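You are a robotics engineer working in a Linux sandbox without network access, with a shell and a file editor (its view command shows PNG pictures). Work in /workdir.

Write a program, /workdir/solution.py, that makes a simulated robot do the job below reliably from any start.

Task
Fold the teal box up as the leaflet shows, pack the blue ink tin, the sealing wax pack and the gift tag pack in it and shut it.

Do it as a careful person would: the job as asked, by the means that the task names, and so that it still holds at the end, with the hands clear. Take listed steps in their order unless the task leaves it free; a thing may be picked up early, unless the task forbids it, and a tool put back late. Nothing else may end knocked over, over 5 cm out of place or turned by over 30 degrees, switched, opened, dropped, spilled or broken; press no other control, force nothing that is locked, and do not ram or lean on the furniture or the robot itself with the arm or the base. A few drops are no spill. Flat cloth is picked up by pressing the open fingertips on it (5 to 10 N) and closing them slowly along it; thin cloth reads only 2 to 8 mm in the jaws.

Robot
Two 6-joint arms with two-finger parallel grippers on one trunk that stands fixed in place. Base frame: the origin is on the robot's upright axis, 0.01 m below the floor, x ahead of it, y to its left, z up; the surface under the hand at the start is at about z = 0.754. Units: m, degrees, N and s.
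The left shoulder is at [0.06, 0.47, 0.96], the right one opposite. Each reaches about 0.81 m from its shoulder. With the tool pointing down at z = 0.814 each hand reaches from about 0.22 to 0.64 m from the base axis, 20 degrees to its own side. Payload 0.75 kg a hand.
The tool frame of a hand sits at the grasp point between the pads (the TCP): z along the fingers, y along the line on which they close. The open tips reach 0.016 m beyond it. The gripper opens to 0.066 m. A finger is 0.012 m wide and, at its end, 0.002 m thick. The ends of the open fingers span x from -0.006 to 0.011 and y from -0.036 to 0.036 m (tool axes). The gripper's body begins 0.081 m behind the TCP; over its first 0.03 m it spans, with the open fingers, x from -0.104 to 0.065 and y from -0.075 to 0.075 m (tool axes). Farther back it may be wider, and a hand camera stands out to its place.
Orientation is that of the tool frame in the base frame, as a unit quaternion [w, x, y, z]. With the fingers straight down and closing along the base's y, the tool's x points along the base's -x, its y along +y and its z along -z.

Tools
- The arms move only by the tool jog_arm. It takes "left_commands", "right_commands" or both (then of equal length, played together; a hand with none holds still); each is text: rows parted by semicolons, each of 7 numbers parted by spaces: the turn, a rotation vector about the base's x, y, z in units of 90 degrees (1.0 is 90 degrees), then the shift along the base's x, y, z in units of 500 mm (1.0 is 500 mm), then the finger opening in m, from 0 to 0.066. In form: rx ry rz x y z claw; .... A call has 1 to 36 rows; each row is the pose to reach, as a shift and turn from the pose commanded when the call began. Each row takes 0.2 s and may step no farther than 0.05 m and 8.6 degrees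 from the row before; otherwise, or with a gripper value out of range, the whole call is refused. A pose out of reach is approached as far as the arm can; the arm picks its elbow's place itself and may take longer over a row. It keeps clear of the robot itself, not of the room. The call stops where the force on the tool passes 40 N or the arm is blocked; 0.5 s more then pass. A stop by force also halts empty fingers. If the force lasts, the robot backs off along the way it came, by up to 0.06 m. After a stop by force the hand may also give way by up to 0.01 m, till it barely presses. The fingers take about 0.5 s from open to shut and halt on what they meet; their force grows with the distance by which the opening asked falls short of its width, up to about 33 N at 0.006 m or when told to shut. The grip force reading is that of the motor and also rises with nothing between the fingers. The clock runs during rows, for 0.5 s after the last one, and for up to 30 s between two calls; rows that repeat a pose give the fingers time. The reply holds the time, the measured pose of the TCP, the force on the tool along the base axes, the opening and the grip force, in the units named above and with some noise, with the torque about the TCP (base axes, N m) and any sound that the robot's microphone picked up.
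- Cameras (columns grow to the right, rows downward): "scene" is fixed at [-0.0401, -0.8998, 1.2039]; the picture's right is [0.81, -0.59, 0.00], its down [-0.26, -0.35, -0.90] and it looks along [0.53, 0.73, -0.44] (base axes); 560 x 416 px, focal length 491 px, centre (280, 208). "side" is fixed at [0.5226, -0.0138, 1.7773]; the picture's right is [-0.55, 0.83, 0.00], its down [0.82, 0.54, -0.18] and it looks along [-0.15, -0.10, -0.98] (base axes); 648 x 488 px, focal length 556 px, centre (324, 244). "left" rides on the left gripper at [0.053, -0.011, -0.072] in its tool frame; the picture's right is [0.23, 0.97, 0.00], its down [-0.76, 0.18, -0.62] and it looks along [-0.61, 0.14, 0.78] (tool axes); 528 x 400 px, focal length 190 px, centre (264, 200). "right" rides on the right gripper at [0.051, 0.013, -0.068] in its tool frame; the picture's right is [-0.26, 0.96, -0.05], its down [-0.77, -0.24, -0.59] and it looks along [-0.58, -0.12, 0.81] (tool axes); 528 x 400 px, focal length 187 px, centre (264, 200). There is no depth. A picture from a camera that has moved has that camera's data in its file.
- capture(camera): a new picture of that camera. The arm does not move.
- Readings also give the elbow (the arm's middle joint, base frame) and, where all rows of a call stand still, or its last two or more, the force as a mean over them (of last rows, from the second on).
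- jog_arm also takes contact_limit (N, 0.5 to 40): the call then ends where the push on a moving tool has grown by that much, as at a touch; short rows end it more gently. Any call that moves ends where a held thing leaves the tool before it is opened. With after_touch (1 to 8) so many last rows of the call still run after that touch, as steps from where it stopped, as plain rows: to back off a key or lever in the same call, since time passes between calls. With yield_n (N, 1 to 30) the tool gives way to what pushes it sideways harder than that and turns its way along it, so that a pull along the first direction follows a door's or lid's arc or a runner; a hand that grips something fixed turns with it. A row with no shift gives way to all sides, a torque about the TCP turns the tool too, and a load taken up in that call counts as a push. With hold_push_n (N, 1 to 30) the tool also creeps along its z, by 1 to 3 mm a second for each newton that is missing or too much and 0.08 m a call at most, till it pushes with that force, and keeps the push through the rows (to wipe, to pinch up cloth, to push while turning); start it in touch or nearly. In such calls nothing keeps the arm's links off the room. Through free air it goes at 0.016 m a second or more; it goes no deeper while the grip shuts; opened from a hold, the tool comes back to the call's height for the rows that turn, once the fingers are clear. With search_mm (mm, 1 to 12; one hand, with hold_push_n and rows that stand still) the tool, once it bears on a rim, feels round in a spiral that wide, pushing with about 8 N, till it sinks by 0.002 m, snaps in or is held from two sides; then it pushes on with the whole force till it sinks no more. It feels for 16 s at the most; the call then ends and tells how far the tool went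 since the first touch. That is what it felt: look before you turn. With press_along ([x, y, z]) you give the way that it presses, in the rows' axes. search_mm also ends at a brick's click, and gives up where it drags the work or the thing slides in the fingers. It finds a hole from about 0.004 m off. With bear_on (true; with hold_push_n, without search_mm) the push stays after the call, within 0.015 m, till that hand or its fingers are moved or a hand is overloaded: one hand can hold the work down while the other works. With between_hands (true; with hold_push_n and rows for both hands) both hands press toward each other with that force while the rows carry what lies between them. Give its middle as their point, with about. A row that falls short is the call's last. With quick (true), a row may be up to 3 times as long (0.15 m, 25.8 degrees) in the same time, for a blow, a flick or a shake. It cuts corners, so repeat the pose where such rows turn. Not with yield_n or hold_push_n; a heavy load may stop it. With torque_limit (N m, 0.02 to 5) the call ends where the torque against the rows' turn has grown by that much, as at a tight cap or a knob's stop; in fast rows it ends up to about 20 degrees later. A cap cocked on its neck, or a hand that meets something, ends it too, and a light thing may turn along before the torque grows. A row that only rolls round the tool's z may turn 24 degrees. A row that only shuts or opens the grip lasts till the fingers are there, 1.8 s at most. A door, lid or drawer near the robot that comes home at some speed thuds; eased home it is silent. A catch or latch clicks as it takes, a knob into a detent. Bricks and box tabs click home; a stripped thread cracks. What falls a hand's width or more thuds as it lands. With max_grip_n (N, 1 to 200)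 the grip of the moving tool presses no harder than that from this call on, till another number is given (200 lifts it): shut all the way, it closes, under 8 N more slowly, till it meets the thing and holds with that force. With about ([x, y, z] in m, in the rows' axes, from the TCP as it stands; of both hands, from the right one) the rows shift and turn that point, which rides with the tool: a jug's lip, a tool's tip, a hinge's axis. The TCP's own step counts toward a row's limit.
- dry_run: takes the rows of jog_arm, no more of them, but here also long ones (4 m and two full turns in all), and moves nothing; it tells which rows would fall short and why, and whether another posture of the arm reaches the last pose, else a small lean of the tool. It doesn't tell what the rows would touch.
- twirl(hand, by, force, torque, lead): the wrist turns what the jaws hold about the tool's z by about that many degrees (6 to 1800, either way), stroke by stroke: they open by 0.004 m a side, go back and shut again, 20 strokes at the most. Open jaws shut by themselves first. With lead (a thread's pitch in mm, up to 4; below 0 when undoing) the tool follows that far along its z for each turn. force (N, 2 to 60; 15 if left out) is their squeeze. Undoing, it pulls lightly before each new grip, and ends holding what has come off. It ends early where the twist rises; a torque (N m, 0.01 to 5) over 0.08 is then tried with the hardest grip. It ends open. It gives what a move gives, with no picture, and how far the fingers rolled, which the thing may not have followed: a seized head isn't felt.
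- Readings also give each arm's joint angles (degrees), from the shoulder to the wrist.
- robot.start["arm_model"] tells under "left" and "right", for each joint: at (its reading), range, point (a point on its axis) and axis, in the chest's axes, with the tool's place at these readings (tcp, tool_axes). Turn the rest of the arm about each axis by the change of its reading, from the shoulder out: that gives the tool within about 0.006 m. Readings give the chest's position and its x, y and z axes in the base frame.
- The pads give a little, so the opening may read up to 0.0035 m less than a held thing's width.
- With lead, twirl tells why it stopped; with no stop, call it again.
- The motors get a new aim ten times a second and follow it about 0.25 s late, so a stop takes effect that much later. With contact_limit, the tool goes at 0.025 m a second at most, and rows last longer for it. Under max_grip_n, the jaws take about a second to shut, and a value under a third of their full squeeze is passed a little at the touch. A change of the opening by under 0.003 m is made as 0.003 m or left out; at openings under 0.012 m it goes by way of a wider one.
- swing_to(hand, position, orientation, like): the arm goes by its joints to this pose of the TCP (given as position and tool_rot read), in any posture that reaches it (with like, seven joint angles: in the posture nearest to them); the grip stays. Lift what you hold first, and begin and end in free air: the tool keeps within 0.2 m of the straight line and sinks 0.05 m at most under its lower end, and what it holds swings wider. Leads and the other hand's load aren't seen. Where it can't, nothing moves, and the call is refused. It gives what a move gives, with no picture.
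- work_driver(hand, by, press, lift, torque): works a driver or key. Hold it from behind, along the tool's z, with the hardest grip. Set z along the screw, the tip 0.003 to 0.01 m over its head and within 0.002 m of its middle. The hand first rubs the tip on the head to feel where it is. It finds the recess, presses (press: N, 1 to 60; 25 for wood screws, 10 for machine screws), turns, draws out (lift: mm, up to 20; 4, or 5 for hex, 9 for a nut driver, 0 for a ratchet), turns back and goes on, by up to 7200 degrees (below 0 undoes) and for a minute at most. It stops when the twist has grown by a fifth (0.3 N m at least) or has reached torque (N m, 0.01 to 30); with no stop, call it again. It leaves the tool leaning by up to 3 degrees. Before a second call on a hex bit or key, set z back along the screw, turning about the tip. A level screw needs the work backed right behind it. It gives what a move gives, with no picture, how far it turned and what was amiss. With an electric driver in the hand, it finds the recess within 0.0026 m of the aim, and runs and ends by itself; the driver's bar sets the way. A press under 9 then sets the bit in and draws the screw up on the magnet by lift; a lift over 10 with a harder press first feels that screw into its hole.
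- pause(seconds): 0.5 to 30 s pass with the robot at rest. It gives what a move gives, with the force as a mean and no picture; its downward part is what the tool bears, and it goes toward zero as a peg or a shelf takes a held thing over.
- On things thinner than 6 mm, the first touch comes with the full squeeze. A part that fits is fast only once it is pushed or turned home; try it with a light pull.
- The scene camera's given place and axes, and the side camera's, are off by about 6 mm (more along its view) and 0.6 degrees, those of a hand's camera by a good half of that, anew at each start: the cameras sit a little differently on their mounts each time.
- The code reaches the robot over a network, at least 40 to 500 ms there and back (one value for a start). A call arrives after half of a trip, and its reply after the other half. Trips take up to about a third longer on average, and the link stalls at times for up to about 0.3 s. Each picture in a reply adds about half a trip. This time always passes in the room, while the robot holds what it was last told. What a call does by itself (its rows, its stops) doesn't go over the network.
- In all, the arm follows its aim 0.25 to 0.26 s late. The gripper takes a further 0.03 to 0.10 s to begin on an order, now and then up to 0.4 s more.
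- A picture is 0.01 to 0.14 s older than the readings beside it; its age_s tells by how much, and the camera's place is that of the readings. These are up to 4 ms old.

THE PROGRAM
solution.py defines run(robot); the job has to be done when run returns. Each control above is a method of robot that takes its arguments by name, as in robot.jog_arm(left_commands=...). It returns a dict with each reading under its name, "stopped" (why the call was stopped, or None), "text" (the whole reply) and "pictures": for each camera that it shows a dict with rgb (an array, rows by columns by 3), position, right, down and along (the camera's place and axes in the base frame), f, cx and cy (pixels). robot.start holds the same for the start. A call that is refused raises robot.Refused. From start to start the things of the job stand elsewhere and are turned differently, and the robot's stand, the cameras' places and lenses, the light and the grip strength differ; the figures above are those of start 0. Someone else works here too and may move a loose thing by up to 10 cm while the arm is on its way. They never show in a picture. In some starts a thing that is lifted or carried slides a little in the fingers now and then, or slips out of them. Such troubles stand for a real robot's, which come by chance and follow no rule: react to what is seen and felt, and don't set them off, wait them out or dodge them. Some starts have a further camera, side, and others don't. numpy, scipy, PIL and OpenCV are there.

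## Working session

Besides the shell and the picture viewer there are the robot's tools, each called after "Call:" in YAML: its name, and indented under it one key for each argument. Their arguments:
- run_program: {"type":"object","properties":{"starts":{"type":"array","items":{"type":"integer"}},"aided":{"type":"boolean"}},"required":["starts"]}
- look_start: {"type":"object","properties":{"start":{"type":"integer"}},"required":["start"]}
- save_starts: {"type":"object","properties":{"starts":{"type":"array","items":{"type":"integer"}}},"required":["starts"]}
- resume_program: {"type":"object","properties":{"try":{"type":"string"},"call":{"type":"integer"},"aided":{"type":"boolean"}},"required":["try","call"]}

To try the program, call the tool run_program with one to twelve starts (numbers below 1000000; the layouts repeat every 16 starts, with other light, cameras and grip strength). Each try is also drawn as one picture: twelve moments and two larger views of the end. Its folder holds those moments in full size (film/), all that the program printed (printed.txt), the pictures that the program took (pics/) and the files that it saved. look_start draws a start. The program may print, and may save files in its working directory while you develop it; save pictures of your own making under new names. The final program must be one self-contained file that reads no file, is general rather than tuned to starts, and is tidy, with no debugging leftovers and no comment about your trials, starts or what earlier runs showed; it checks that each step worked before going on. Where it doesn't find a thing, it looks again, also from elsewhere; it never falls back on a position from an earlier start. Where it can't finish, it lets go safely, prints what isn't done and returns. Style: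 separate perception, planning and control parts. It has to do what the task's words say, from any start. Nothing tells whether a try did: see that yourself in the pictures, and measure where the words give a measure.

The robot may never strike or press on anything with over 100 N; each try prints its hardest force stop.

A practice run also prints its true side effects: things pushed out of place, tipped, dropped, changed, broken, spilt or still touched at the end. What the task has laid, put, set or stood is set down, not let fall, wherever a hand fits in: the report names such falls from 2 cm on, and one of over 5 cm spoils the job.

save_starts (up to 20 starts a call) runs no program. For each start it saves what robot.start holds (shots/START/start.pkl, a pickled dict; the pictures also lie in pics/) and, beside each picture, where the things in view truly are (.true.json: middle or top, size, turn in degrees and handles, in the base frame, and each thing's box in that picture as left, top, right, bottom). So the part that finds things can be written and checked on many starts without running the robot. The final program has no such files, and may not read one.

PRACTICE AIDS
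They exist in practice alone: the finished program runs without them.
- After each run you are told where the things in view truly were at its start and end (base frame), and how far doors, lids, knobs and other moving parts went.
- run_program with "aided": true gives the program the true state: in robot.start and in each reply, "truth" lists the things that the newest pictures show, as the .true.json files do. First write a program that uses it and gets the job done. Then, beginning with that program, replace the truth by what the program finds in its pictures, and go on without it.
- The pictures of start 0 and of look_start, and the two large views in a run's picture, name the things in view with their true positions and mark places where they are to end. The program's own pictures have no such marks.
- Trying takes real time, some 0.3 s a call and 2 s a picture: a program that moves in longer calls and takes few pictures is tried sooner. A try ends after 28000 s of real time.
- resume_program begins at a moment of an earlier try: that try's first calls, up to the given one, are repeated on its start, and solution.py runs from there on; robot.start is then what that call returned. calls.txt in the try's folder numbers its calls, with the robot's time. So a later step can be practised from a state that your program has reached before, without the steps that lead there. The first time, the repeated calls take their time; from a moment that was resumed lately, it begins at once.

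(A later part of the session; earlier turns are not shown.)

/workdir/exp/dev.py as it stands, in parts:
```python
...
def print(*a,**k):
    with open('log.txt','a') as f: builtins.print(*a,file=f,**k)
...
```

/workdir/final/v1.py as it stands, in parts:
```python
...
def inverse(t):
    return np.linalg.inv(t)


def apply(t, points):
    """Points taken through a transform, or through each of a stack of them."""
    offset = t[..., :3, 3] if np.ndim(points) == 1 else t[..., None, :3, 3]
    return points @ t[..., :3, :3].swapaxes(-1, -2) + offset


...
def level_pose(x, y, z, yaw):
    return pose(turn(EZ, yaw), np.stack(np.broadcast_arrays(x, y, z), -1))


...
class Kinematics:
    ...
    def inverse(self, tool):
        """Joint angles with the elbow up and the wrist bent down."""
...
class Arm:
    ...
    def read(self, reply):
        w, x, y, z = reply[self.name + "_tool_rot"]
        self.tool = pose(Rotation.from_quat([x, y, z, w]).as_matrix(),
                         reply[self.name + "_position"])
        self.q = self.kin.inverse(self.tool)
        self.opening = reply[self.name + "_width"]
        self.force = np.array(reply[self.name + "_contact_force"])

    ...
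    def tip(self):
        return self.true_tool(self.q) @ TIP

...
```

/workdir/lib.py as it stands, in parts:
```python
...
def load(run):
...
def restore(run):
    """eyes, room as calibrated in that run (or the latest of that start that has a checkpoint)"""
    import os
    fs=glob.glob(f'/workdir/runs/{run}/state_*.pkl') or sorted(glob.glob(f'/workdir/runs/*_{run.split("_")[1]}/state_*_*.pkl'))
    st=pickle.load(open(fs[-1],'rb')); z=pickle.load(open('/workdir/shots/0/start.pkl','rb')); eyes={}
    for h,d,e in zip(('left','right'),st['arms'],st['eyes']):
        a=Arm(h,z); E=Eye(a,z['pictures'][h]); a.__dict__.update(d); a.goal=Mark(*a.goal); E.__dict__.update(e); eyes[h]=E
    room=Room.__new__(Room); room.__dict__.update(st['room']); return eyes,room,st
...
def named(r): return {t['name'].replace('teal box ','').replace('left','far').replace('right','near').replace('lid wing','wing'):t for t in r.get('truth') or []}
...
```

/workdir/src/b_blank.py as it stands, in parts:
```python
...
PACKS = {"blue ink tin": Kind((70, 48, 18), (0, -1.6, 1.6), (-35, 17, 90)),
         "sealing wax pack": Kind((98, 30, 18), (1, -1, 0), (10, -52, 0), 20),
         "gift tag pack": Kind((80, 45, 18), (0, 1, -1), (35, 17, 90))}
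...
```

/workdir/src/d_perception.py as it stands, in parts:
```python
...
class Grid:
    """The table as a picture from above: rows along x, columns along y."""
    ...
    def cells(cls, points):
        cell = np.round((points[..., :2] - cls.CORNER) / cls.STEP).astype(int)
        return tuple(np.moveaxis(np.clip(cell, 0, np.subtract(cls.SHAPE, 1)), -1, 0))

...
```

```bash
cd /workdir && cat src/g_packing.py; cat lib.py; ./py moved.py 083
```

```text
# ======================================================================================
# Planning: packing
# ======================================================================================

def setting_down(arm, over, free):
    return [Travel(arm, over.opened(0)), Move(arm, free.opened(0)), Release(arm, free),
            Move(arm, over.opened(free.width), speed=BRISK)]


class Packing(Plan):
    """One way to take a pack by its long sides and to set it down in its place in the box.

    The hand leans along the pack; for a far one also across, with one fingertip `rise` higher.
    """

    def __init__(self, box, tops, room, pack, arm, flip, lean, rise, way_round):
        self.arm, self.flip, self.lean, self.width = arm, flip, lean, pack.size[1]
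        self.across = np.degrees(np.arcsin(rise / self.width))
        self.across *= -np.sign(apply(inverse(pack.frame), arm.kin.shoulder)[1])
        kind = PACKS[pack.name]
        self.slot = kind.slot @ pose(turn(EX, -kind.heel) @ turn(EZ, way_round),
                                     (polar(self.width, kind.heel)[1] + rise) / 2 * EZ)
        grasp = self.grasp(pack)
        limit = min(*leeway(arm, stacked(grasp), room, low_things=False), headroom(grasp[1], tops))
        super().__init__(self.placing(box), 1e-4 * abs(lean) + rise + 0.005 * (arm.side < 0), limit)

    def around(self, frame, lean, slack, across=0.0):
        axes = turn(EX, across) @ turn(EY, lean) @ turn(EZ, self.flip) @ DOWN
        return Mark(frame @ pose(axes, 7 * MM * EZ), min(OPEN, self.width + slack))

    def grasp(self, pack):
        """The open hand over the pack, and round it."""
        around = self.around(pack.frame, self.lean, 0.015, self.across)
        return Mark(within_reach(self.arm, around.raised(0.05).tip)), around

    def placing(self, box, slid=0.0, gripped=0.0):
        """slid is how far the pack sits off the fingers' middle, gripped how wide they feel it."""
        frame = box.frame @ self.slot @ shift(vec(-slid, 0, -MM))
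        free = self.around(frame, np.clip(self.lean, -24, 24), max(gripped - self.width, 0) + 0.008)
        return setting_down(self.arm, free.raised(0.068), free)


def packings(box, hands, room, pack):
    leans, rises = (0, 12, -12, 24, -24, 36, -36), (0, 0.006, 0.011)
    tops = cv2.dilate(Grid.tops(box), disc(2))
    for how in product(hands.arms, (0, 180), leans, rises, (0, 180)):
        yield Packing(box, tops, room, pack, *how)


def in_place(box, pack):
    """Whether the pack lies on the floor, clear of the other places and of the lid's wings."""
    kind = PACKS[pack.name]
    local = apply(inverse(box.frame @ kind.slot), pack.points)
    return (np.abs(local) < kind.size * (0.5, 0.5, 1) + 0.011).all()
import pickle,glob,sys,json
from PIL import Image
for f in sorted(glob.glob('/workdir/src/*.py')): exec(compile(open(f).read(),f,'exec'))
np.set_printoptions(precision=2,suppress=True,linewidth=200)
def load(run):
    out=[]
    with open(f'/workdir/runs/{run}/log.pkl','rb') as f:
        while True:
            try: out.append(pickle.load(f))
            except Exception: break
    files=sorted([f for f in glob.glob(f'/workdir/runs/{run}/pics/*.png')],key=lambda f:int(f.split('/')[-1].split('_')[0]))
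    caps=[o for o in out if o[1]=='capture']
    for o,f in zip(caps,files[len(files)-len(caps):]):
        for p in o[3]['pictures'].values(): p['file']=f
    return out
def meas(r,h):
    q=r[h+'_tool_rot']; return pose(Rotation.from_quat(q[1:]+q[:1]).as_matrix(), r[h+'_position'])
def getpic(r):
    p=dict(list(r['pictures'].values())[0]); p['rgb']=np.array(Image.open(p['file']).convert('RGB')); return p
def trueframe(i):
    T={}
    for f in glob.glob(f'/workdir/shots/{i}/pics/*.true.json'):
        for t in json.load(open(f))['things']: T[t['name'].replace('teal box ','')]=t
    ref={'back wall':((0,-108.3),(0,-81.6)),'front wall':((0,108.1),(0,81.6)),'inner wall':((0,167.5),(0,141.3)),'left side':((120.5,0),(94,0)),'right side':((-120.5,0),(-94,0)),'wall top':((0,138),(0,134.5)),
    'left back ear':((120.5,-107.5),(121.3,-78.3)),'right back ear':((-120.5,-107.5),(-121.3,-78.3)),'left front ear':((120.5,107.5),(121.3,78.3)),'right front ear':((-120.5,107.5),(-121.3,78.3))}
    A=[];B=[]
    for n,(c,p) in ref.items():
        if n in T: A+=[c,p];B+=[T[n]['centre'],T[n]['pivot']]
    A=np.array(A)/1000;B=np.array(B);a=A[:,0]+1j*A[:,1];b=B[:,0]+1j*B[:,1]
    ang=np.angle(np.sum((b-b.mean())*np.conj(a-a.mean()))); o=b.mean()-a.mean()*np.exp(1j*ang)
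    z=(sum(T['teal box']['foot_top_z'])+T['teal box']['centre'][2])/3-0.0015
    return pose(rot(EZ*ang),[o.real,o.imag,z]),T
def survey(run):
    i=int(run.split('start')[1]); L=load(run); st=L[0][3] if 'rgb' in L[0][3]['pictures']['left'] else pickle.load(open(f'/workdir/shots/{i}/start.pkl','rb'))
    eyes=[Eye(Arm(h,st),st['pictures'][h]) for h in ('left','right')]
    views=[e.view(getpic(l[3])) for e in eyes for l in [l for l in L if l[1]=='capture' and l[2]['camera']==e.arm.name][:10]]
    rough=spot_box([View(st['pictures'][c]) for c in ('scene','left','right')],Box(shift(.745*EZ)))
    box,met=calibrate(eyes,views,rough); return eyes,views,box,met

def lastrun(start): return sorted(glob.glob(f'/workdir/runs/*_start{start}'))[-1].split('/')[-1]
def restore(run):
    """eyes, room as calibrated in that run (or the latest of that start that has a checkpoint)"""
    import os
    fs=glob.glob(f'/workdir/runs/{run}/state_*.pkl') or sorted(glob.glob(f'/workdir/runs/*_{run.split("_")[1]}/state_*_*.pkl'))
    st=pickle.load(open(fs[-1],'rb')); z=pickle.load(open('/workdir/shots/0/start.pkl','rb')); eyes={}
    for h,d,e in zip(('left','right'),st['arms'],st['eyes']):
        a=Arm(h,z); E=Eye(a,z['pictures'][h]); a.__dict__.update(d); a.goal=Mark(*a.goal); E.__dict__.update(e); eyes[h]=E
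    room=Room.__new__(Room); room.__dict__.update(st['room']); return eyes,room,st
REF={'teal box':('centre',0,0),'back wall':('pivot',0,-81.6),'front wall':('pivot',0,81.6),'far side':('pivot',94,0),'near side':('pivot',-94,0),'inside':('top',0,-1.8)}
def named(r): return {t['name'].replace('teal box ','').replace('left','far').replace('right','near').replace('lid wing','wing'):t for t in r.get('truth') or []}
def true_frame(T,z):
    pts=[(complex(*r[1:])/1000,complex(*T[n][r[0]][:2])) for n,r in REF.items() if n in T]
    if len(pts)<2: return None
    a,b=np.array(pts).T
    ang=np.angle(np.sum((b-b.mean())*np.conj(a-a.mean()))+(0.004*np.exp(1j*np.radians(T['teal box']['yaw']+180)) if 'teal box' in T else 0)); o=b.mean()-a.mean()*np.exp(1j*ang)
    return pose(rot(EZ*ang),[o.real,o.imag,z])
def looks(run,only=None):
    """every track() call of a run: call number, views, prior box, unsure, result, true box"""
    eyes,room,st=restore(run); caps=[]; ang={}; w={'left':OPEN,'right':OPEN}; B=None
    for n,name,kw,r,note in load(run):
        for h in w: w[h]=r.get(h+'_width',w[h])
        T=named(r); ang.update({k:t['now'] for k,t in T.items() if k in PANELS}); F=true_frame(T,room.z); B=B if F is None else F
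        if name=='capture': caps.append((kw['camera'],r,dict(w)))
        if name=='track' and (only is None or n in only):
            views=[]
            for c,r,ww in [c for c in caps if c[0] in w][-note[0]:]: eyes[c].arm.opening=ww[c]; views.append(eyes[c].view(getpic(r)))
            yield n,views,Box(*note[1:3],*note[7:8]),note[3],Box(*note[4:6],*note[8:9]),Box(note[4] if B is None else B,ang)
def overlay(v,*solids,k=1):
    im=cv2.resize((255*((v.rgb-4).clip(0,255)/255)**.8).astype('u1'),None,fx=k,fy=k); im[cv2.resize(np.uint8(v.hidden),None,fx=k,fy=k)>0,2]=90
    for s,c in zip(solids,((255,0,0),(255,255,0),(255,0,255))):
        for p in v.outline(s)[1]: cv2.circle(im,tuple(np.int32((p+.5)*k*8-4)),8,c,-1,shift=3)
    return im
def sheet(ims,cols):
    ims=list(ims)
    while len(ims)%cols: ims.append(ims[0]*0)
    Image.fromarray(np.vstack([np.hstack(ims[i:i+cols]) for i in range(0,len(ims),cols)])).save('/workdir/tmp/m.png')
def state(run,k):
    import types
    run=run if '_' in str(run) else lastrun(run)
    sts=[pickle.load(open(f,'rb')) for f in sorted(glob.glob(f'/workdir/runs/*_{run.split("_")[1]}/state_*_*.pkl')) if f.split('/')[-2]<=run]
    st=[s for s in sts if s['k']==k][-1]; z=pickle.load(open('/workdir/shots/0/start.pkl','rb'))
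    J=Job(types.SimpleNamespace(start=z))
    for a,d,e in zip(J.hands.arms,st['arms'],st['eyes']): a.__dict__.update(d); a.goal=Mark(*a.goal); J.eyes[a].__dict__.update(e)
    J.box=Box(*st['box']); J.room=Room.__new__(Room); J.room.__dict__.update(st['room']); J.packs={n:p and Pack(n,*p) for n,p in st['packs'].items()}
    J.room.first_seen={n:Pack(n,*p) for n,p in st['room']['first_seen'].items()}; J.room.note([p for p in J.packs.values() if p])
    return J
def why(plan,room,m=np.eye(4)):
    l,arm,mk=plan.tightest(room,m); i=[k for k,mv in enumerate(plan.script) if mk in mv.marks][0]; mk=mk.moved(m); q=arm.loaded_joints(mk); pts=HAND_CORNERS.at(mk)
    c=dict(trunk=(HAND_CORNERS.at(Mark(arm.kin.forward(q)@TIP,mk.width))[...,::2]-TRUNK).max(-1).min(),sh=np.linalg.norm((pts-arm.kin.shoulder)[:,:2],axis=1).min()-.12,room=room.clearance(pts).min(),reach=REACH-np.linalg.norm(wrist_offset(arm,mk.tip)),joint=.004*(np.minimum(q-arm.kin.low,arm.kin.high-q).min()-2),wrist=.002*(q[4]-STRAIGHT_WRIST))
    return '%.0f %s move %d %s (hands %.0f)'%(l*1000,arm.name[0],i,min(c,key=c.get),plan.limit*1000)
083_start76 blue ink tin 384mm 663-796 (end); sealing wax pack 374mm 663-796 (end); gift tag pack 218mm 663-796 (end)
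083_start77 box leaflet 19mm 161-236 (fold the sides up); blue ink tin 357mm 745-845 (end); sealing wax pack 376mm 745-845 (end); gift tag pack 348mm 745-845 (end)
083_start78 box leaflet 5mm 51-81 (fold the sides up); box leaflet 2mm 100-117 (fold the sides up); box leaflet 3mm 548-556 (fold the lid's wings); picking tray 4mm 709-710 (pack the gift tag pack); blue ink tin 230mm 642-755 (end); sealing wax pack 284mm 642-755 (end); gift tag pack 246mm 642-755 (end)
083_start79 box leaflet 2mm 144-152 (fold the sides up); box leaflet 4mm 153-161 (fold the sides up); blue ink tin 336mm 629-742 (end); sealing wax pack 287mm 629-742 (end); gift tag pack 133mm 629-742 (end)
083_start80 picking tray 2mm 653-654 (pack the gift tag pack); blue ink tin 269mm 587-699 (end); sealing wax pack 231mm 587-699 (end); gift tag pack 150mm 587-699 (end)
083_start81 box leaflet 5mm 110-144 (fold the sides up); blue ink tin 221mm 589-700 (end); sealing wax pack 358mm 589-700 (end); gift tag pack 360mm 589-700 (end)
083_start82 box leaflet 2mm 155-163 (fold the sides up); box leaflet 2mm 164-173 (fold the sides up); box leaflet 4mm 550-560 (fold the lid's wings); box leaflet 9mm 579-587 (fold the lid's wings); blue ink tin 182mm 675-800 (end); sealing wax pack 261mm 675-800 (end); gift tag pack 245mm 675-800 (end)
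083_start83 blue ink tin 239mm 607-730 (end); sealing wax pack 295mm 607-730 (end); gift tag pack 226mm 607-730 (end)
083_start84 picking tray 4mm 857-858 (pack the gift tag pack); picking tray 15mm 859-860 (pack the gift tag pack); picking tray 154mm 860-861 (pack the gift tag pack); box leaflet 102mm 791-868 (pack the gift tag pack); picking tray 40mm 881-888 (pack the gift tag pack); blue ink tin 365mm 777-961 (end); sealing wax pack 303mm 777-961 (end); gift tag pack 202mm 777-961 (end)
083_start85 box leaflet 9mm 140-148 (fold the sides up); blue ink tin 414mm 629-751 (end); sealing wax pack 456mm 629-751 (end); gift tag pack 376mm 629-751 (end)
083_start86 box leaflet 15mm 122-158 (fold the sides up); box leaflet 4mm 159-220 (fold the far back ear in); blue ink tin 378mm 653-756 (end); sealing wax pack 363mm 653-756 (end); gift tag pack 211mm 653-756 (end)
083_start91 box leaflet 4mm 53-54 (fold the sides up); box leaflet 2mm 134-135 (fold the sides up); box leaflet 2mm 190-191 (fold the sides up); box leaflet 8mm 194-219 (fold the sides up); box leaflet 3mm 225-254 (fold the sides up); box leaflet 7mm 568-600 (fold the lid's wings); box leaflet 4mm 621-640 (fold the lid's wings)
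```

```bash
cd /workdir && W=170 ./seg 083 84 'stand the|pack the' | cut -c1-200; ./py jq.py 083_start84 853 866; cat cap.py jq.py
```

```text
== stand the box on its floor: [r0 25 -> 405 -80 20] [r15 25] 751 glimpse 0.65 moved 2 -30 0 err -2 -32 0.1 WT 90/79 IW 90/100
 755 met 0.81 moved 2 0 0 err -2 -2 0.2 WT 90/79 BACK
 [r0 25 -> 405 -80 20] [r14 25] 758 BW=36 fwing=95 | box 0 2 0 tilt 36 | r e -2 0 -3 w2 g0 F 2 2 3
 760 | box -54 -53 21 tilt 37 | r e 1 -1 -1 w2 g0 F -9 -4 1
 762 | box -55 -53 21 tilt 36 | r e 1 -1 0 w30 g0 F 0 0 -3
 766 met 0.82 moved 1 1 -1 err -2 -1 0.1 WT 90/79 IW 90/100 BACK
 [r0 24] 768 glimpse 0.72 moved -1 -1 0 err -3 -2 -0.2 WT 90/79 IW 90/100 BACK
 770 IW=101 | box 1 4 0 tilt 37 | r e 0 2 1 w8 g0 F -7 -2 1
 772 | r e 0 -1 0 w36 g0 F 1 0 -4
 776 met 0.70 moved -2 -1 0 err -2 -2 0.1 WT 90/78 IW 90/101 BW 37/37 lid -1/-1 LF 51/48
MARK call 777 t 1598.9
== pack the blue ink tin: 796 pack met 0.88 moved 0 -1 -7 size [67. 41. 18.] err [-1. -3. -1.] -0
 [l25 25] 798 pack met 0.46 moved 2 2 2 size [67. 41. 18.] err [ 1. -2. -1.] 2
 804 pack met 0.41 moved 4 1 4 size [67. 41. 18.] err [ 6. -2. -4.] 5
 804 glimpse 0.85 moved 0 0 0 err -2 -2 0.3 WT 90/78 IW 90/101
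 813 pack met 0.94 moved 1 -1 2 size [65. 44. 18.] err [-1. 1. -1.] -1 slot 7 2 -2
MARK call 814 t 1663.1
== pack the sealing wax pack: 819 pack met 0.94 moved 0 -2 0 size [99. 29. 18.] err [-1. 2. -1.] 0
 [l0 25 -> 380 -20 15] [r9 25] 822 glimpse 0.64 moved 0 -1 0 err -2 -3 0.4 WT 90/78 IW 90/101
 830 met 0.65 moved -1 -1 0 err -3 -1 0.1 WT 90/78 IW 90/101
 [l1 25] 832 pack met 0.69 moved 0 -1 0 size [99. 29. 18.] err [-1. 1. -1.] 0
 839 pack met 0.42 moved -2 1 0 size [99. 29. 18.] err [ 2. 2. -5.] -1 tilt 20
 839 glimpse 0.74 moved 0 -1 1 err -3 -2 0.9 WT 90/78 IW 90/101
 848 pack met 0.80 moved 2 1 1 size [100. 30. 17.] err [-1. -0. -2.] 1 slot 2 3 0
MARK call 849 t 1750.1
== pack the gift tag pack: 854 pack met 0.93 moved -1 2 -2 size [76. 43. 18.] err [-2. 1. -2.] -1
 [l13 25] 856 pack met 0.76 moved 0 1 0 size [76. 43. 18.] err [-1. 1. -2.] -1
 862 pack met 0.10 moved 1 3 -1 size [76. 43. 18.] err [ 90. -25. 64.] -88
 862 glimpse 0.73 moved -64 -55 7 err -2 -2 0.2 WT 90/78 IW 90/101
 872 met 0.83 moved -64 -54 6 err -2 -1 -0.4 WT 90/78 IW 90/101
 881 pack met 0.90 moved -1 -1 -3 size [77. 42. 18.] err [-3. -2. -1.] -0
 [l13 25 -> 365 -60 15] [r13 18] 891 met 0.61 moved -5 -2 0 err -3 -3 0.0 WT 90/78 IW 90/101
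 [l13 23] 893 pack met 0.01 moved -3 0 0 size [77. 42. 18.] err [-61. -14. -1.] 10
 899 met 0.55 moved 3 1 0 err 0 -1 -0.3 WT 90/78 IW 90/101
 903 met 0.65 moved 1 0 0 err -2 -2 0.2 WT 90/78 IW 90/101
 912 pack met 0.92 moved -1 -2 -3 size [76. 42. 18.] err [-2. -2. -0.] 0
 [l13 23] 914 pack met 0.78 moved 0 0 -1 size [76. 42. 18.] err [-2. -2. -0.] -0
 920 pack met 0.30 moved 3 1 2 size [76. 42. 18.] err [ 4. -2. -1.] 3 tilt 1
 920 glimpse 0.83 moved 0 2 0 err -2 -1 -0.3 WT 90/78 IW 90/101
 929 pack met 0.89 moved -3 -2 0 size [77. 44. 18.] err [-2. 1. 1.] 0 slot -3 -1 -0
MARK call 930 t 1919.4
853 jog l [46.4 31.2 79.9 -3.7 68.4 37.1] [405.3 124.4 878.9] [-6.3  6.8  0.2] w66 1758.4 3 [ -0.4  -0.1   0.4  -9.  -80.6   0.9]
855 jog l [ 46.4  36.4  83.5 -14.   67.3 130.4] [411.5 164.9 823.1] [0.9 0.6 2.2] w66 1764.0 13 [  2.9 -11.8  87.5   2.2  43.1 -60.3]
857 jog l [ 46.5  41.5  84.8 -14.4  61.  131.6] [410.3 164.5 774. ] [ 1.2 -1.6  2.5] w59 1766.7 8 [ -0.2   0.2  -0.7  -0.7  -0.8 -50.2]
858 jog l [ 46.5  41.7  85.  -14.5  60.9 131.9] [409.4 165.4 771.7] [0.3 0.8 3.4] w46 1772.5 2 [ 0.  0. -0.  0.  0.  0.]
860 jog l [ 46.5  38.3  84.6 -13.9  64.6 130.5] [409.2 165.  801.8] [ 0.   1.6 -5.7] w47 1775.2 4 [-1.6 -1.4 -0.3  5.4 -6.7 46.6]
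861 jog l [ 53.   46.5  61.1   1.7  60.9 -27.4] [407.9   0.2 837.4] [-1.2  1.6  2. ] w0 1781.1 26 [  11.4    0.7 -156.2   -8.7 -159.7   20.2]
863 jog l [ 46.4  36.2  83.6 -13.8  67.2 129.9] [411.4 164.5 824.6] [ 7.2 -6.1 -2.1] w0 1787.9 26 [-11.1  -1.7 157.3   8.7 167.9  -4.1]
864 jog l [ 46.4  41.4  84.8 -14.5  61.1 131.7] [410.8 165.  774.6] [ 0.8 -1.4  2.2] w0 1790.0 7 [  0.9   1.2  -0.4  -2.5   1.7 -62.7]
865 jog l [ 46.3  41.6  85.1 -14.4  60.7 131.7] [409.9 166.5 771.3] [0.9 0.  0.4] w58 1792.9 10 [-0. -0. -0.  0.  0.  0.]
866 jog l [ 46.3  36.1  83.8 -13.7  67.2 130. ] [411.5 165.1 824.3] [-0.9  1.2 -3.7] w58 1794.6 5 [-1.6 -1.5 -0.2  4.9 -6.2 66.7]
"""cap.py COLS SCALE RUN:call,call ... -> tmp/m.png"""
from lib import *
ims=[]
for a in sys.argv[3:]:
    run,ns=a.split(':'); L=[l for l in load(run) if l[1]=='capture']
    for n in ns.split(','):
        l=min(L,key=lambda l:abs(l[0]-int(n))); im=getpic(l[3])['rgb']; k=float(sys.argv[2]); im=cv2.resize((255*(im/255.)**.6).astype('u1'),(int(528*k),int(400*k)),interpolation=cv2.INTER_AREA); cv2.putText(im,str(l[0]),(3,14),0,.5,(255,255,0)); ims.append(im)
sheet(ims,int(sys.argv[1]))
from lib import *
run=sys.argv[1] if '_' in sys.argv[1] else lastrun(sys.argv[1]); a,b=int(sys.argv[2]),int(sys.argv[3])
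np.set_printoptions(precision=1,suppress=True,linewidth=200)
for n,name,kw,r,note in load(run):
    if a<=n<=b and name in('jog_arm','swing_to'):
        h=kw.get('hand') or ('left' if 'left_commands' in kw else 'right')
        print(n,name[:3],h[0],np.array(r[h+'_joint angles'])[[0,1,3,4,5,6]],np.array(r[h+'_position'])*1000,np.array(r[h+'_contact_force']),'w%.0f'%(r[h+'_width']*1000),r['t'], len(kw.get(h+'_commands','').split(';')), np.array([float(v) for v in kw.get(h+'_commands','0 0 0 0 0 0 0').split(';')[-1].split()])[:6]*[90,90,90,500,500,500])
        if len(sys.argv)>4: print(r['text'].split('\n')[0][:600])
```

```bash
cd /workdir && ./py cap.py 3 0.9 083_start84:852,854,856,862,881,914 && ./py jq.py 083_start84 858 861 v | cut -c1-400; cat src/d_perception.py | sed -n '/^class Room/,$p'
```

```text
858 jog l [ 46.5  41.7  85.  -14.5  60.9 131.9] [409.4 165.4 771.7] [0.3 0.8 3.4] w46 1772.5 2 [ 0.  0. -0.  0.  0.  0.]
t: 1772.5
860 jog l [ 46.5  38.3  84.6 -13.9  64.6 130.5] [409.2 165.  801.8] [ 0.   1.6 -5.7] w47 1775.2 4 [-1.6 -1.4 -0.3  5.4 -6.7 46.6]
t: 1775.2
861 jog l [ 53.   46.5  61.1   1.7  60.9 -27.4] [407.9   0.2 837.4] [-1.2  1.6  2. ] w0 1781.1 26 [  11.4    0.7 -156.2   -8.7 -159.7   20.2]
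t: 1781.1
class Room:
    """Maps of the table: where it ends, and what stands on it."""

    SLOPE = polar(1, 35)      # the one tall thing near the work is the leaflet, which leans back
    TRAY, PACK = 0.014, 0.023

    def __init__(self, views, box):
        self.z = box.frame[2, 3]
        self.free = self.bare_table(views, box)
        hull = cv2.convexHull(cv2.findNonZero(np.uint8(self.free)))
        self.to_edge = -Grid.distances(cv2.fillConvexPoly(np.uint8(self.free), hull, 1) > 0)
        self.first_seen = {}
        self.note([])

    def bare_table(self, views, box):
        """The cells round the blank that have the table's colour in most views."""
        to_blank = Grid.distances(Grid.tops(box) > 0)
        rim, maps = (to_blank > 0.008) & (to_blank < 0.025), []
        for eye in {view.eye for view in views}:
            seen = np.array([[Grid.of(view, image, self.z)
                              for image in (view.hue @ vec(-1, 1, 0), np.log(view.rgb[..., 1]))]
                             for view in views if view.eye is eye])
            maps += list(seen - np.nanmedian(seen[..., rim], (0, 2))[:, None, None])
        green, light = quantile(maps, 0.7)
        free = (green > -0.02) & (green < 0.04) & (light > -0.6) | (to_blank < 0.008)
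        free = cv2.morphologyEx(cv2.medianBlur(np.uint8(free), 5), cv2.MORPH_OPEN, disc(3))
        patches = cv2.connectedComponents(free)[1]
        return patches == patches[Grid.cells(box.frame[:3, 3])]

    def note(self, packs):
        """What the packs first lie on is their tray; all other things count as tall."""
        def distances(group):
            return Grid.distances(sum(map(Grid.tops, group), np.zeros(Grid.SHAPE)) > 0)
        self.first_seen = {**{pack.name: pack for pack in packs}, **self.first_seen}
        self.to_packs = distances(packs)
        by_packs = distances(self.first_seen.values()) < 0.09
        self.to_tray = Grid.distances(~self.free & by_packs & (self.to_edge > 0))
        self.to_tall = Grid.distances(~self.free & ~by_packs & (np.cumsum(self.free, 0) > 15))

    def clearance(self, points, low_things=True):
        """How far these points are from the things on the table."""
        cells, height = Grid.cells(points), points[..., 2] - self.z
        clear = self.SLOPE[0] * self.to_tall[cells] + self.SLOPE[1] * height
        if low_things:
            for beside, top in ((self.to_tray, self.TRAY), (self.to_packs, self.PACK)):
                clear = np.minimum(clear, np.maximum(beside[cells], 2 * (height - top)))
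        return clear

    def tops(self):
        tall = -self.to_tall * self.SLOPE[0] / self.SLOPE[1]
        low = self.PACK * (np.minimum(self.to_tray, self.to_packs) < 0)
        return self.z + np.maximum(tall.clip(0, 0.3), low)
```

View /workdir/tmp/m.png

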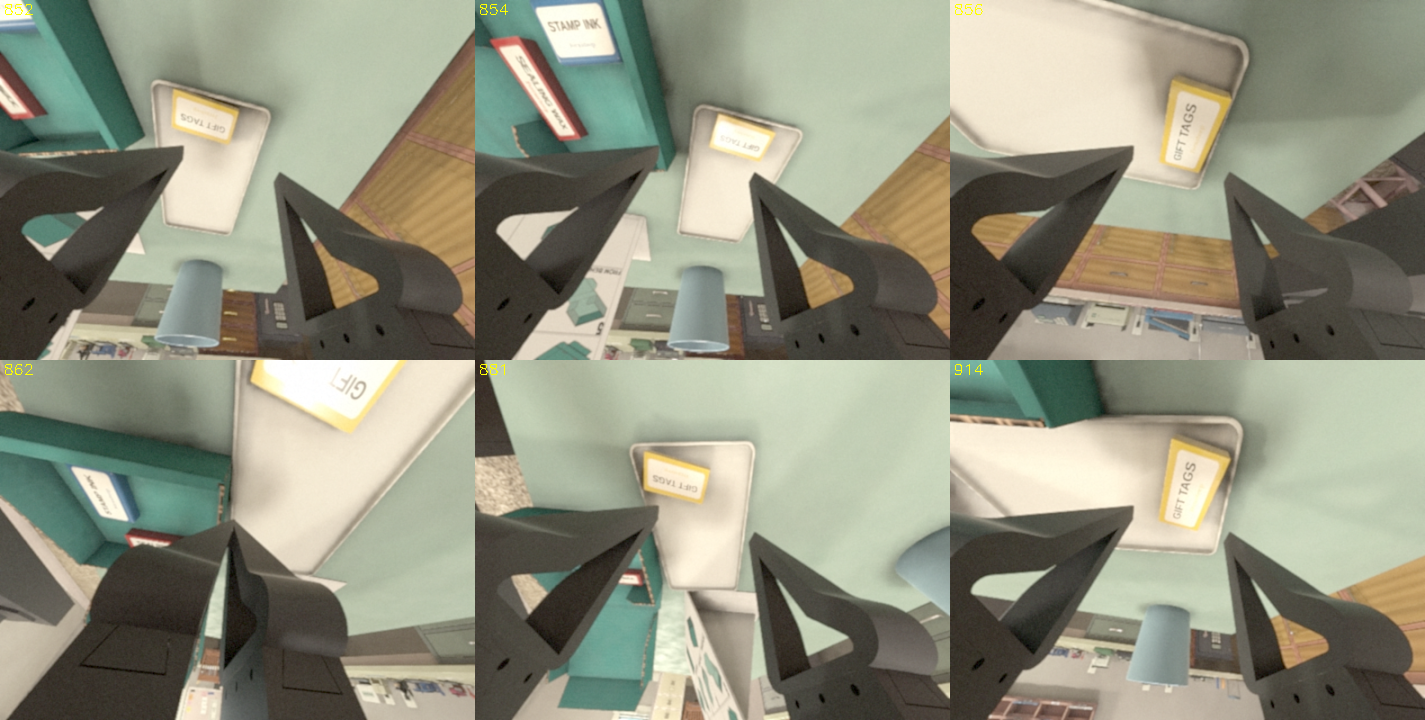

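```bash
cd /workdir && cat > tmp/rim.py <<'E'
from lib import *
import re
rows=[]
for d in sorted(glob.glob('runs/08[03]_start*')):
    run=d[5:]; L=load(run); T={}; eyes,room,st=restore(run)
    first=True
    for i,(n,name,kw,r,note) in enumerate(L):
        T.update(named(r))
        if name=='jog_arm' and 'left_commands' in kw and kw.get('max_grip_n')==9 and len(kw['left_commands'].split(';'))==2 and r['left_width']>0.02 and n>560:
            a=eyes['left'].arm; a.read(r); tip=a.tip
            nm=min(PACKS,key=lambda k:np.linalg.norm(np.array(T[k]['centre'])-tip[:3,3])); p=T[nm]; t=T['picking tray']
            if first and run.endswith('84'): print(p,t); first=False
            F=level_pose(*t['centre'][:2],0,t['yaw']); P=level_pose(*p['centre'][:2],0,p['yaw'])
            w=min(p['size'][:2]); ax=int(np.argmin(p['size'][:2])); e=np.eye(3)[ax]
            side=apply(inverse(F)@P,np.array([e*w/2,-e*w/2])); dist=(np.array(t['size'][:2])/2-np.abs(side[:,:2])).min()
            est=room.to_tray[Grid.cells(apply(P,np.array([e*w/2,-e*w/2])))].max()
            print(run,n,nm[:4],'w %.0f open %.1f'%(w*1000,r['left_width']*1000-w*1000),'to tray outer edge %.0f map %.0f'%(dist*1000,-est*1000),'tip over rim %.1f'%((tip[2,3]-t['foot_top_z'][1])*1000),'under top %.1f'%((p['foot_top_z'][1]-tip[2,3])*1000),'roomz-trayfoot %.1f'%((room.z-t['foot_top_z'][0])*1000))
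E
./py tmp/rim.py
```

```text
080_start48 597 blue w 49 open -0.4 to tray outer edge -206 map -203 tip over rim 61.8 under top 14.2 roomz-trayfoot -0.3
080_start48 626 seal w 31 open -0.4 to tray outer edge 60 map 59 tip over rim -5.2 under top 14.2 roomz-trayfoot -0.3
080_start48 631 seal w 31 open -0.4 to tray outer edge -140 map -147 tip over rim 63.2 under top 17.8 roomz-trayfoot -0.3
080_start49 628 blue w 49 open -0.1 to tray outer edge -276 map -277 tip over rim 60.8 under top 16.2 roomz-trayfoot -1.2
080_start49 657 seal w 30 open -1.1 to tray outer edge 67 map 69 tip over rim -4.0 under top 14.0 roomz-trayfoot -1.2
080_start49 663 seal w 30 open -1.1 to tray outer edge -247 map -250 tip over rim 65.7 under top 19.3 roomz-trayfoot -1.2
080_start49 681 gift w 46 open -1.0 to tray outer edge 36 map 42 tip over rim -5.8 under top 13.8 roomz-trayfoot -1.2
080_start49 686 gift w 46 open -1.0 to tray outer edge -180 map -178 tip over rim 61.7 under top 11.3 roomz-trayfoot -1.2
080_start50 672 blue w 51 open -0.9 to tray outer edge -152 map -161 tip over rim 65.6 under top 12.4 roomz-trayfoot 0.3
080_start50 702 seal w 30 open -0.8 to tray outer edge 64 map 67 tip over rim -3.4 under top 14.4 roomz-trayfoot 0.3
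080_start50 708 seal w 30 open -1.0 to tray outer edge -184 map -182 tip over rim 69.0 under top 20.0 roomz-trayfoot 0.3
080_start50 732 gift w 48 open -0.2 to tray outer edge -109 map -103 tip over rim 65.3 under top 10.7 roomz-trayfoot 0.3
080_start52 581 blue w 45 open -0.4 to tray outer edge 30 map -20 tip over rim -6.7 under top 16.7 roomz-trayfoot -0.7
080_start52 587 blue w 45 open -0.4 to tray outer edge -229 map -235 tip over rim 62.6 under top 16.4 roomz-trayfoot -0.7
080_start52 617 seal w 29 open -0.6 to tray outer edge 59 map 72 tip over rim -4.0 under top 13.0 roomz-trayfoot -0.7
080_start52 623 seal w 29 open -0.6 to tray outer edge -181 map -178 tip over rim 66.6 under top 17.4 roomz-trayfoot -0.7
080_start52 641 gift w 43 open 3.4 to tray outer edge 2 map 10 tip over rim -3.3 under top 12.3 roomz-trayfoot -0.7
080_start52 663 gift w 43 open 3.1 to tray outer edge 3 map 14 tip over rim -2.9 under top 11.9 roomz-trayfoot -0.7
080_start52 686 gift w 43 open 2.7 to tray outer edge 2 map 14 tip over rim -0.9 under top 9.9 roomz-trayfoot -0.7
080_start52 691 gift w 43 open -0.5 to tray outer edge -101 map -96 tip over rim 32.7 under top 6.3 roomz-trayfoot -0.7
080_start53 635 blue w 48 open -1.0 to tray outer edge 42 map 38 tip over rim -2.1 under top 10.1 roomz-trayfoot 1.0
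080_start53 640 blue w 48 open -1.0 to tray outer edge -377 map -366 tip over rim 64.0 under top 18.0 roomz-trayfoot 1.0
080_start53 669 seal w 30 open -0.2 to tray outer edge 59 map 57 tip over rim -1.2 under top 11.2 roomz-trayfoot 1.0
080_start53 674 seal w 30 open -0.2 to tray outer edge -398 map -389 tip over rim 67.4 under top 16.6 roomz-trayfoot 1.0
080_start53 692 gift w 44 open -0.5 to tray outer edge 38 map 34 tip over rim -1.9 under top 10.9 roomz-trayfoot 1.0
080_start53 698 gift w 44 open -0.5 to tray outer edge -317 map -308 tip over rim 64.3 under top 11.7 roomz-trayfoot 1.0
080_start54 653 blue w 50 open -0.3 to tray outer edge -220 map -226 tip over rim 61.4 under top 11.6 roomz-trayfoot -0.6
080_start54 671 seal w 30 open -0.5 to tray outer edge 44 map 50 tip over rim -2.7 under top 12.7 roomz-trayfoot -0.6
080_start54 677 seal w 30 open -0.5 to tray outer edge -295 map -301 tip over rim 66.0 under top 18.0 roomz-trayfoot -0.6
080_start54 740 gift w 47 open -0.9 to tray outer edge -208 map -210 tip over rim 60.8 under top 13.2 roomz-trayfoot -0.6
080_start55 771 blue w 47 open -0.3 to tray outer edge 21 map 31 tip over rim -6.6 under top 15.6 roomz-trayfoot -0.5
080_start55 776 blue w 47 open -0.3 to tray outer edge -109 map -144 tip over rim 61.5 under top 15.5 roomz-trayfoot -0.5
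080_start55 805 seal w 29 open -0.5 to tray outer edge 58 map 58 tip over rim -2.1 under top 13.1 roomz-trayfoot -0.5
080_start55 811 seal w 29 open -0.5 to tray outer edge -160 map -169 tip over rim 65.7 under top 15.3 roomz-trayfoot -0.5
080_start55 840 gift w 43 open 1.1 to tray outer edge 4 map 2 tip over rim 1.0 under top 9.0 roomz-trayfoot -0.5
080_start55 846 gift w 43 open -0.4 to tray outer edge -88 map -102 tip over rim 62.3 under top 8.7 roomz-trayfoot -0.5
080_start57 600 blue w 48 open -0.1 to tray outer edge -259 map -265 tip over rim 63.2 under top 13.8 roomz-trayfoot -0.5
080_start57 630 seal w 31 open -0.5 to tray outer edge 69 map 65 tip over rim -3.3 under top 12.3 roomz-trayfoot -0.5
080_start57 636 seal w 31 open -0.5 to tray outer edge -250 map -270 tip over rim 64.1 under top 16.9 roomz-trayfoot -0.5
080_start57 661 gift w 46 open -0.6 to tray outer edge -190 map -195 tip over rim 63.6 under top 11.4 roomz-trayfoot -0.5
080_start58 798 seal w 29 open -0.7 to tray outer edge 55 map 55 tip over rim -1.0 under top 11.0 roomz-trayfoot -1.5
080_start58 804 seal w 29 open -0.7 to tray outer edge -179 map -171 tip over rim 68.0 under top 16.0 roomz-trayfoot -1.5
080_start58 833 gift w 46 open -1.1 to tray outer edge 15 map 18 tip over rim -0.2 under top 12.2 roomz-trayfoot -1.5
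080_start58 839 gift w 46 open -1.1 to tray outer edge -99 map -91 tip over rim 63.7 under top 11.3 roomz-trayfoot -1.5
080_start59 626 blue w 51 open -0.6 to tray outer edge -123 map -121 tip over rim 64.3 under top 12.7 roomz-trayfoot 0.4
080_start59 655 seal w 32 open -0.5 to tray outer edge 67 map 70 tip over rim -2.0 under top 13.0 roomz-trayfoot 0.4
080_start59 675 seal w 32 open -0.5 to tray outer edge 67 map 66 tip over rim 0.7 under top 10.3 roomz-trayfoot 0.4
080_start59 681 seal w 32 open -0.5 to tray outer edge -172 map -172 tip over rim 68.6 under top 15.4 roomz-trayfoot 0.4
080_start59 705 gift w 47 open -0.2 to tray outer edge -91 map -85 tip over rim 63.2 under top 15.8 roomz-trayfoot 0.4
080_start60 670 blue w 46 open -0.5 to tray outer edge 43 map 62 tip over rim -5.7 under top 16.7 roomz-trayfoot -1.2
080_start60 676 blue w 46 open -0.5 to tray outer edge -282 map -306 tip over rim 62.8 under top 17.2 roomz-trayfoot -1.2
080_start60 706 seal w 30 open -0.4 to tray outer edge 64 map 66 tip over rim -5.1 under top 14.1 roomz-trayfoot -1.2
080_start60 711 seal w 30 open -0.4 to tray outer edge -237 map -242 tip over rim 65.2 under top 15.8 roomz-trayfoot -1.2
080_start60 734 gift w 45 open -0.2 to tray outer edge -160 map -166 tip over rim 62.5 under top 16.5 roomz-trayfoot -1.2
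080_start61 657 blue w 46 open -0.9 to tray outer edge 27 map 28 tip over rim -5.6 under top 14.6 roomz-trayfoot -1.4
080_start61 662 blue w 46 open -0.9 to tray outer edge -297 map -292 tip over rim 62.1 under top 14.9 roomz-trayfoot -1.4
080_start61 680 seal w 28 open -1.1 to tray outer edge 72 map 68 tip over rim -3.4 under top 13.4 roomz-trayfoot -1.4
080_start61 685 seal w 28 open -1.1 to tray outer edge -302 map -306 tip over rim 65.3 under top 19.7 roomz-trayfoot -1.4
080_start61 708 gift w 46 open -0.9 to tray outer edge -247 map -243 tip over rim 61.3 under top 14.7 roomz-trayfoot -1.4
083_start76 683 blue w 46 open -0.4 to tray outer edge 45 map 62 tip over rim -6.4 under top 16.4 roomz-trayfoot -0.9
083_start76 688 blue w 46 open -0.4 to tray outer edge -231 map -251 tip over rim 64.2 under top 16.8 roomz-trayfoot -0.9
083_start76 717 seal w 30 open -0.4 to tray outer edge 65 map 70 tip over rim -4.8 under top 13.8 roomz-trayfoot -0.9
083_start76 723 seal w 30 open -0.4 to tray outer edge -238 map -242 tip over rim 67.1 under top 17.9 roomz-trayfoot -0.9
083_start76 747 gift w 45 open -0.2 to tray outer edge -156 map -162 tip over rim 63.0 under top 13.0 roomz-trayfoot -0.9
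083_start77 754 blue w 46 open -0.9 to tray outer edge 25 map 28 tip over rim -4.5 under top 13.5 roomz-trayfoot -0.6
083_start77 759 blue w 46 open -0.9 to tray outer edge -290 map -285 tip over rim 60.5 under top 13.5 roomz-trayfoot -0.6
083_start77 777 seal w 28 open -0.7 to tray outer edge 72 map 72 tip over rim -2.4 under top 13.4 roomz-trayfoot -0.6
083_start77 782 seal w 28 open -1.0 to tray outer edge -293 map -291 tip over rim 66.1 under top 16.9 roomz-trayfoot -0.6
083_start77 800 gift w 46 open -0.9 to tray outer edge 43 map 46 tip over rim -2.9 under top 11.9 roomz-trayfoot -0.6
083_start77 805 gift w 46 open -0.9 to tray outer edge -239 map -234 tip over rim 62.6 under top 12.4 roomz-trayfoot -0.6
083_start78 657 blue w 49 open -0.8 to tray outer edge -200 map -203 tip over rim 58.6 under top 13.4 roomz-trayfoot -1.0
083_start78 687 seal w 30 open -0.6 to tray outer edge 52 map 59 tip over rim -4.9 under top 14.9 roomz-trayfoot -1.0
083_start78 692 seal w 30 open -0.6 to tray outer edge -201 map -203 tip over rim 66.1 under top 18.9 roomz-trayfoot -1.0
083_start78 715 gift w 48 open 0.2 to tray outer edge -128 map -129 tip over rim 67.7 under top 11.3 roomz-trayfoot -1.0
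083_start79 643 blue w 49 open 0.0 to tray outer edge -151 map -156 tip over rim 61.4 under top 15.6 roomz-trayfoot -1.1
083_start79 672 seal w 28 open -0.6 to tray outer edge 68 map 73 tip over rim -5.0 under top 14.0 roomz-trayfoot -1.1
083_start79 678 seal w 28 open -0.6 to tray outer edge -175 map -178 tip over rim 66.7 under top 18.3 roomz-trayfoot -1.1
083_start79 696 gift w 44 open -0.1 to tray outer edge 23 map 18 tip over rim -4.7 under top 14.7 roomz-trayfoot -1.1
083_start79 702 gift w 44 open -0.1 to tray outer edge -97 map -102 tip over rim 62.3 under top 14.7 roomz-trayfoot -1.1
083_start80 602 blue w 49 open -0.6 to tray outer edge -184 map -187 tip over rim 63.0 under top 14.0 roomz-trayfoot -0.9
083_start80 631 seal w 31 open -0.4 to tray outer edge 61 map 39 tip over rim -8.1 under top 17.1 roomz-trayfoot -0.9
083_start80 637 seal w 31 open -0.4 to tray outer edge -131 map -144 tip over rim 66.3 under top 20.7 roomz-trayfoot -0.9
083_start81 603 blue w 49 open -0.1 to tray outer edge -213 map -215 tip over rim 61.2 under top 14.8 roomz-trayfoot -1.5
083_start81 632 seal w 30 open -1.1 to tray outer edge 67 map 68 tip over rim -4.5 under top 14.5 roomz-trayfoot -1.5
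083_start81 637 seal w 30 open -1.1 to tray outer edge -228 map -236 tip over rim 65.5 under top 19.5 roomz-trayfoot -1.5
083_start81 655 gift w 46 open -0.9 to tray outer edge 36 map 42 tip over rim -5.2 under top 13.2 roomz-trayfoot -1.5
083_start81 660 gift w 46 open -0.9 to tray outer edge -154 map -158 tip over rim 62.4 under top 13.6 roomz-trayfoot -1.5
083_start82 689 blue w 51 open -0.8 to tray outer edge -140 map -137 tip over rim 64.4 under top 11.6 roomz-trayfoot 0.2
083_start82 718 seal w 30 open -0.9 to tray outer edge 64 map 65 tip over rim -1.7 under top 12.7 roomz-trayfoot 0.2
083_start82 722 seal w 30 open -0.9 to tray outer edge -185 map -183 tip over rim 70.6 under top 17.4 roomz-trayfoot 0.2
083_start82 724 seal w 30 open -0.9 to tray outer edge -186 map -183 tip over rim 70.9 under top 18.1 roomz-trayfoot 0.2
083_start82 748 gift w 48 open -0.2 to tray outer edge -107 map -103 tip over rim 60.9 under top 13.1 roomz-trayfoot 0.2
083_start83 621 blue w 51 open 0.2 to tray outer edge -251 map -250 tip over rim 64.8 under top 10.2 roomz-trayfoot 1.0
083_start83 652 seal w 32 open -0.8 to tray outer edge 55 map 54 tip over rim 1.4 under top 10.6 roomz-trayfoot 1.0
083_start83 657 seal w 32 open -0.8 to tray outer edge -262 map -262 tip over rim 67.2 under top 16.8 roomz-trayfoot 1.0
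083_start83 681 gift w 46 open -0.4 to tray outer edge -182 map -182 tip over rim 66.5 under top 12.5 roomz-trayfoot 1.0
{'name': 'blue ink tin', 'centre': [0.604, 0.187, 0.761], 'size': [0.066, 0.045, 0.018], 'yaw': 173.0, 'tilt': 0, 'foot_top_z': [0.752, 0.77]} {'name': 'picking tray', 'centre': [0.514, 0.173, 0.754], 'size': [0.144, 0.265, 0.013], 'yaw': -92.0, 'tilt': 0, 'foot_top_z': [0.748, 0.76]}
083_start84 800 blue w 45 open -0.4 to tray outer edge 32 map -9 tip over rim -5.0 under top 15.0 roomz-trayfoot -0.7
083_start84 805 blue w 45 open -0.4 to tray outer edge -185 map -192 tip over rim 63.4 under top 15.6 roomz-trayfoot -0.7
083_start84 834 seal w 29 open -0.6 to tray outer edge 58 map 68 tip over rim -6.6 under top 15.6 roomz-trayfoot -0.7
083_start84 840 seal w 29 open -0.6 to tray outer edge -183 map -182 tip over rim 68.0 under top 20.0 roomz-trayfoot -0.7
083_start84 858 gift w 43 open 3.4 to tray outer edge 2 map 6 tip over rim -4.9 under top 13.9 roomz-trayfoot -0.7
083_start84 916 gift w 43 open -0.5 to tray outer edge 16 map -2 tip over rim -3.9 under top 12.9 roomz-trayfoot -0.7
083_start84 921 gift w 43 open -0.5 to tray outer edge -87 map -147 tip over rim 62.0 under top 13.0 roomz-trayfoot -0.7
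083_start85 638 blue w 48 open -1.1 to tray outer edge 42 map 34 tip over rim -2.6 under top 10.6 roomz-trayfoot 0.9
083_start85 644 blue w 48 open -1.1 to tray outer edge -318 map -322 tip over rim 63.4 under top 18.6 roomz-trayfoot 0.9
083_start85 662 seal w 30 open -0.1 to tray outer edge 58 map 56 tip over rim -1.3 under top 11.3 roomz-trayfoot 0.9
083_start85 682 seal w 30 open -0.3 to tray outer edge 61 map 56 tip over rim -1.2 under top 11.2 roomz-trayfoot 0.9
083_start85 686 seal w 30 open -0.3 to tray outer edge -399 map -405 tip over rim 66.8 under top 17.2 roomz-trayfoot 0.9
083_start85 688 seal w 30 open -0.3 to tray outer edge -398 map -402 tip over rim 67.6 under top 17.4 roomz-trayfoot 0.9
083_start85 706 gift w 44 open -0.5 to tray outer edge 38 map 34 tip over rim -2.2 under top 11.2 roomz-trayfoot 0.9
083_start85 711 gift w 44 open -0.5 to tray outer edge -319 map -329 tip over rim 63.0 under top 12.0 roomz-trayfoot 0.9
083_start86 668 blue w 50 open -0.2 to tray outer edge -159 map -162 tip over rim 61.8 under top 13.2 roomz-trayfoot -1.0
083_start86 687 seal w 30 open -0.6 to tray outer edge 45 map 50 tip over rim -2.4 under top 12.4 roomz-trayfoot -1.0
083_start86 693 seal w 30 open -0.6 to tray outer edge -229 map -234 tip over rim 65.6 under top 18.4 roomz-trayfoot -1.0
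083_start86 716 gift w 47 open -0.8 to tray outer edge -147 map -152 tip over rim 62.1 under top 14.9 roomz-trayfoot -1.0
083_start91 736 blue w 51 open -0.8 to tray outer edge -138 map -143 tip over rim 64.6 under top 13.4 roomz-trayfoot 0.7
083_start91 765 seal w 32 open -0.4 to tray outer edge 68 map 70 tip over rim -0.8 under top 11.8 roomz-trayfoot 0.7
083_start91 771 seal w 32 open -0.4 to tray outer edge -161 map -165 tip over rim 68.1 under top 16.9 roomz-trayfoot 0.7
```

```bash
cd /workdir && sed -n '/^def spot_pack/,/^class Room/p' src/d_perception.py; sed -n '/^class Kind/,$p;/^PACKS/,$p' src/b_blank.py | uniq | head -50
```

```text
def spot_pack(views, name, room):
    """A pack's rough place on the table, or None."""
    points, maps = Grid.points(room.z + 0.019), []
    for view in views:
        seek_pack(view, name)
        ray = view.pose[:3, 3] - points
        steep = np.hypot(ray[..., 0], ray[..., 1]) < 0.9 * ray[..., 2]
        maps.append(np.where(steep, Grid.of(view, view.field, room.z + 0.019), np.nan))
    evidence = np.where(room.to_edge > -0.03, np.nan_to_num(quantile(maps, 0.7), nan=-1), -1)
    return spot(evidence, Pack(name, shift((room.z + 0.003) * EZ), PACKS[name].size),
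                range(0, 180, 5), 2)


def measure_pack(views, rough, size_known=False):
    """A spotted pack's exact place and size, and the share of its edges that were met."""
    def model(x):
        return Pack(rough.name, rough.frame @ level_pose(*x[:4]), rough.size + x[4:])
    for view in views:
        seek_pack(view, rough.name)
    unsure = 0.01 * MM if size_known else MM
    spread = np.r_[0.01, 0.01, 2 * unsure, 8, vec(5, 4, 1) * unsure]
    x, met = fit_edges(views, model, spread, (12, 8, 5, 3, 2))
    return model(x), met.max()


class Room:
class Kind:
    """A thing to pack: its usual size, the hue of its edges, and where in the box it goes.

    With a heel it is set down one long edge first, which brings the wrist nearer to the shoulder.
    """

    def __init__(self, size, tint, slot, heel=0):
        self.size, self.tint, self.heel = vec(*size) * MM, vec(*tint), heel
        self.slot = level_pose(slot[0] * MM, slot[1] * MM, CARD * MM, slot[2])

PACKS = {"blue ink tin": Kind((70, 48, 18), (0, -1.6, 1.6), (-35, 17, 90)),
         "sealing wax pack": Kind((98, 30, 18), (1, -1, 0), (10, -52, 0), 20),
         "gift tag pack": Kind((80, 45, 18), (0, 1, -1), (35, 17, 90))}

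class Pack(Solid):
    """One of the things to pack. Its frame lies in its bottom, with x along its length."""

    def __init__(self, name, frame, size):
        self.name, self.frame, self.size = name, frame, size
        super().__init__(apply(frame, BRICK.points * size), (BRICK.halves * size) @ frame[:3, :3].T,
                         BRICK.parts)

    def moved(self, frame):
        return Pack(self.name, frame, self.size)

BRICK = Solid.of([block((-0.5, 0.5), (-0.5, 0.5), (0, 1))], 0.08)
```

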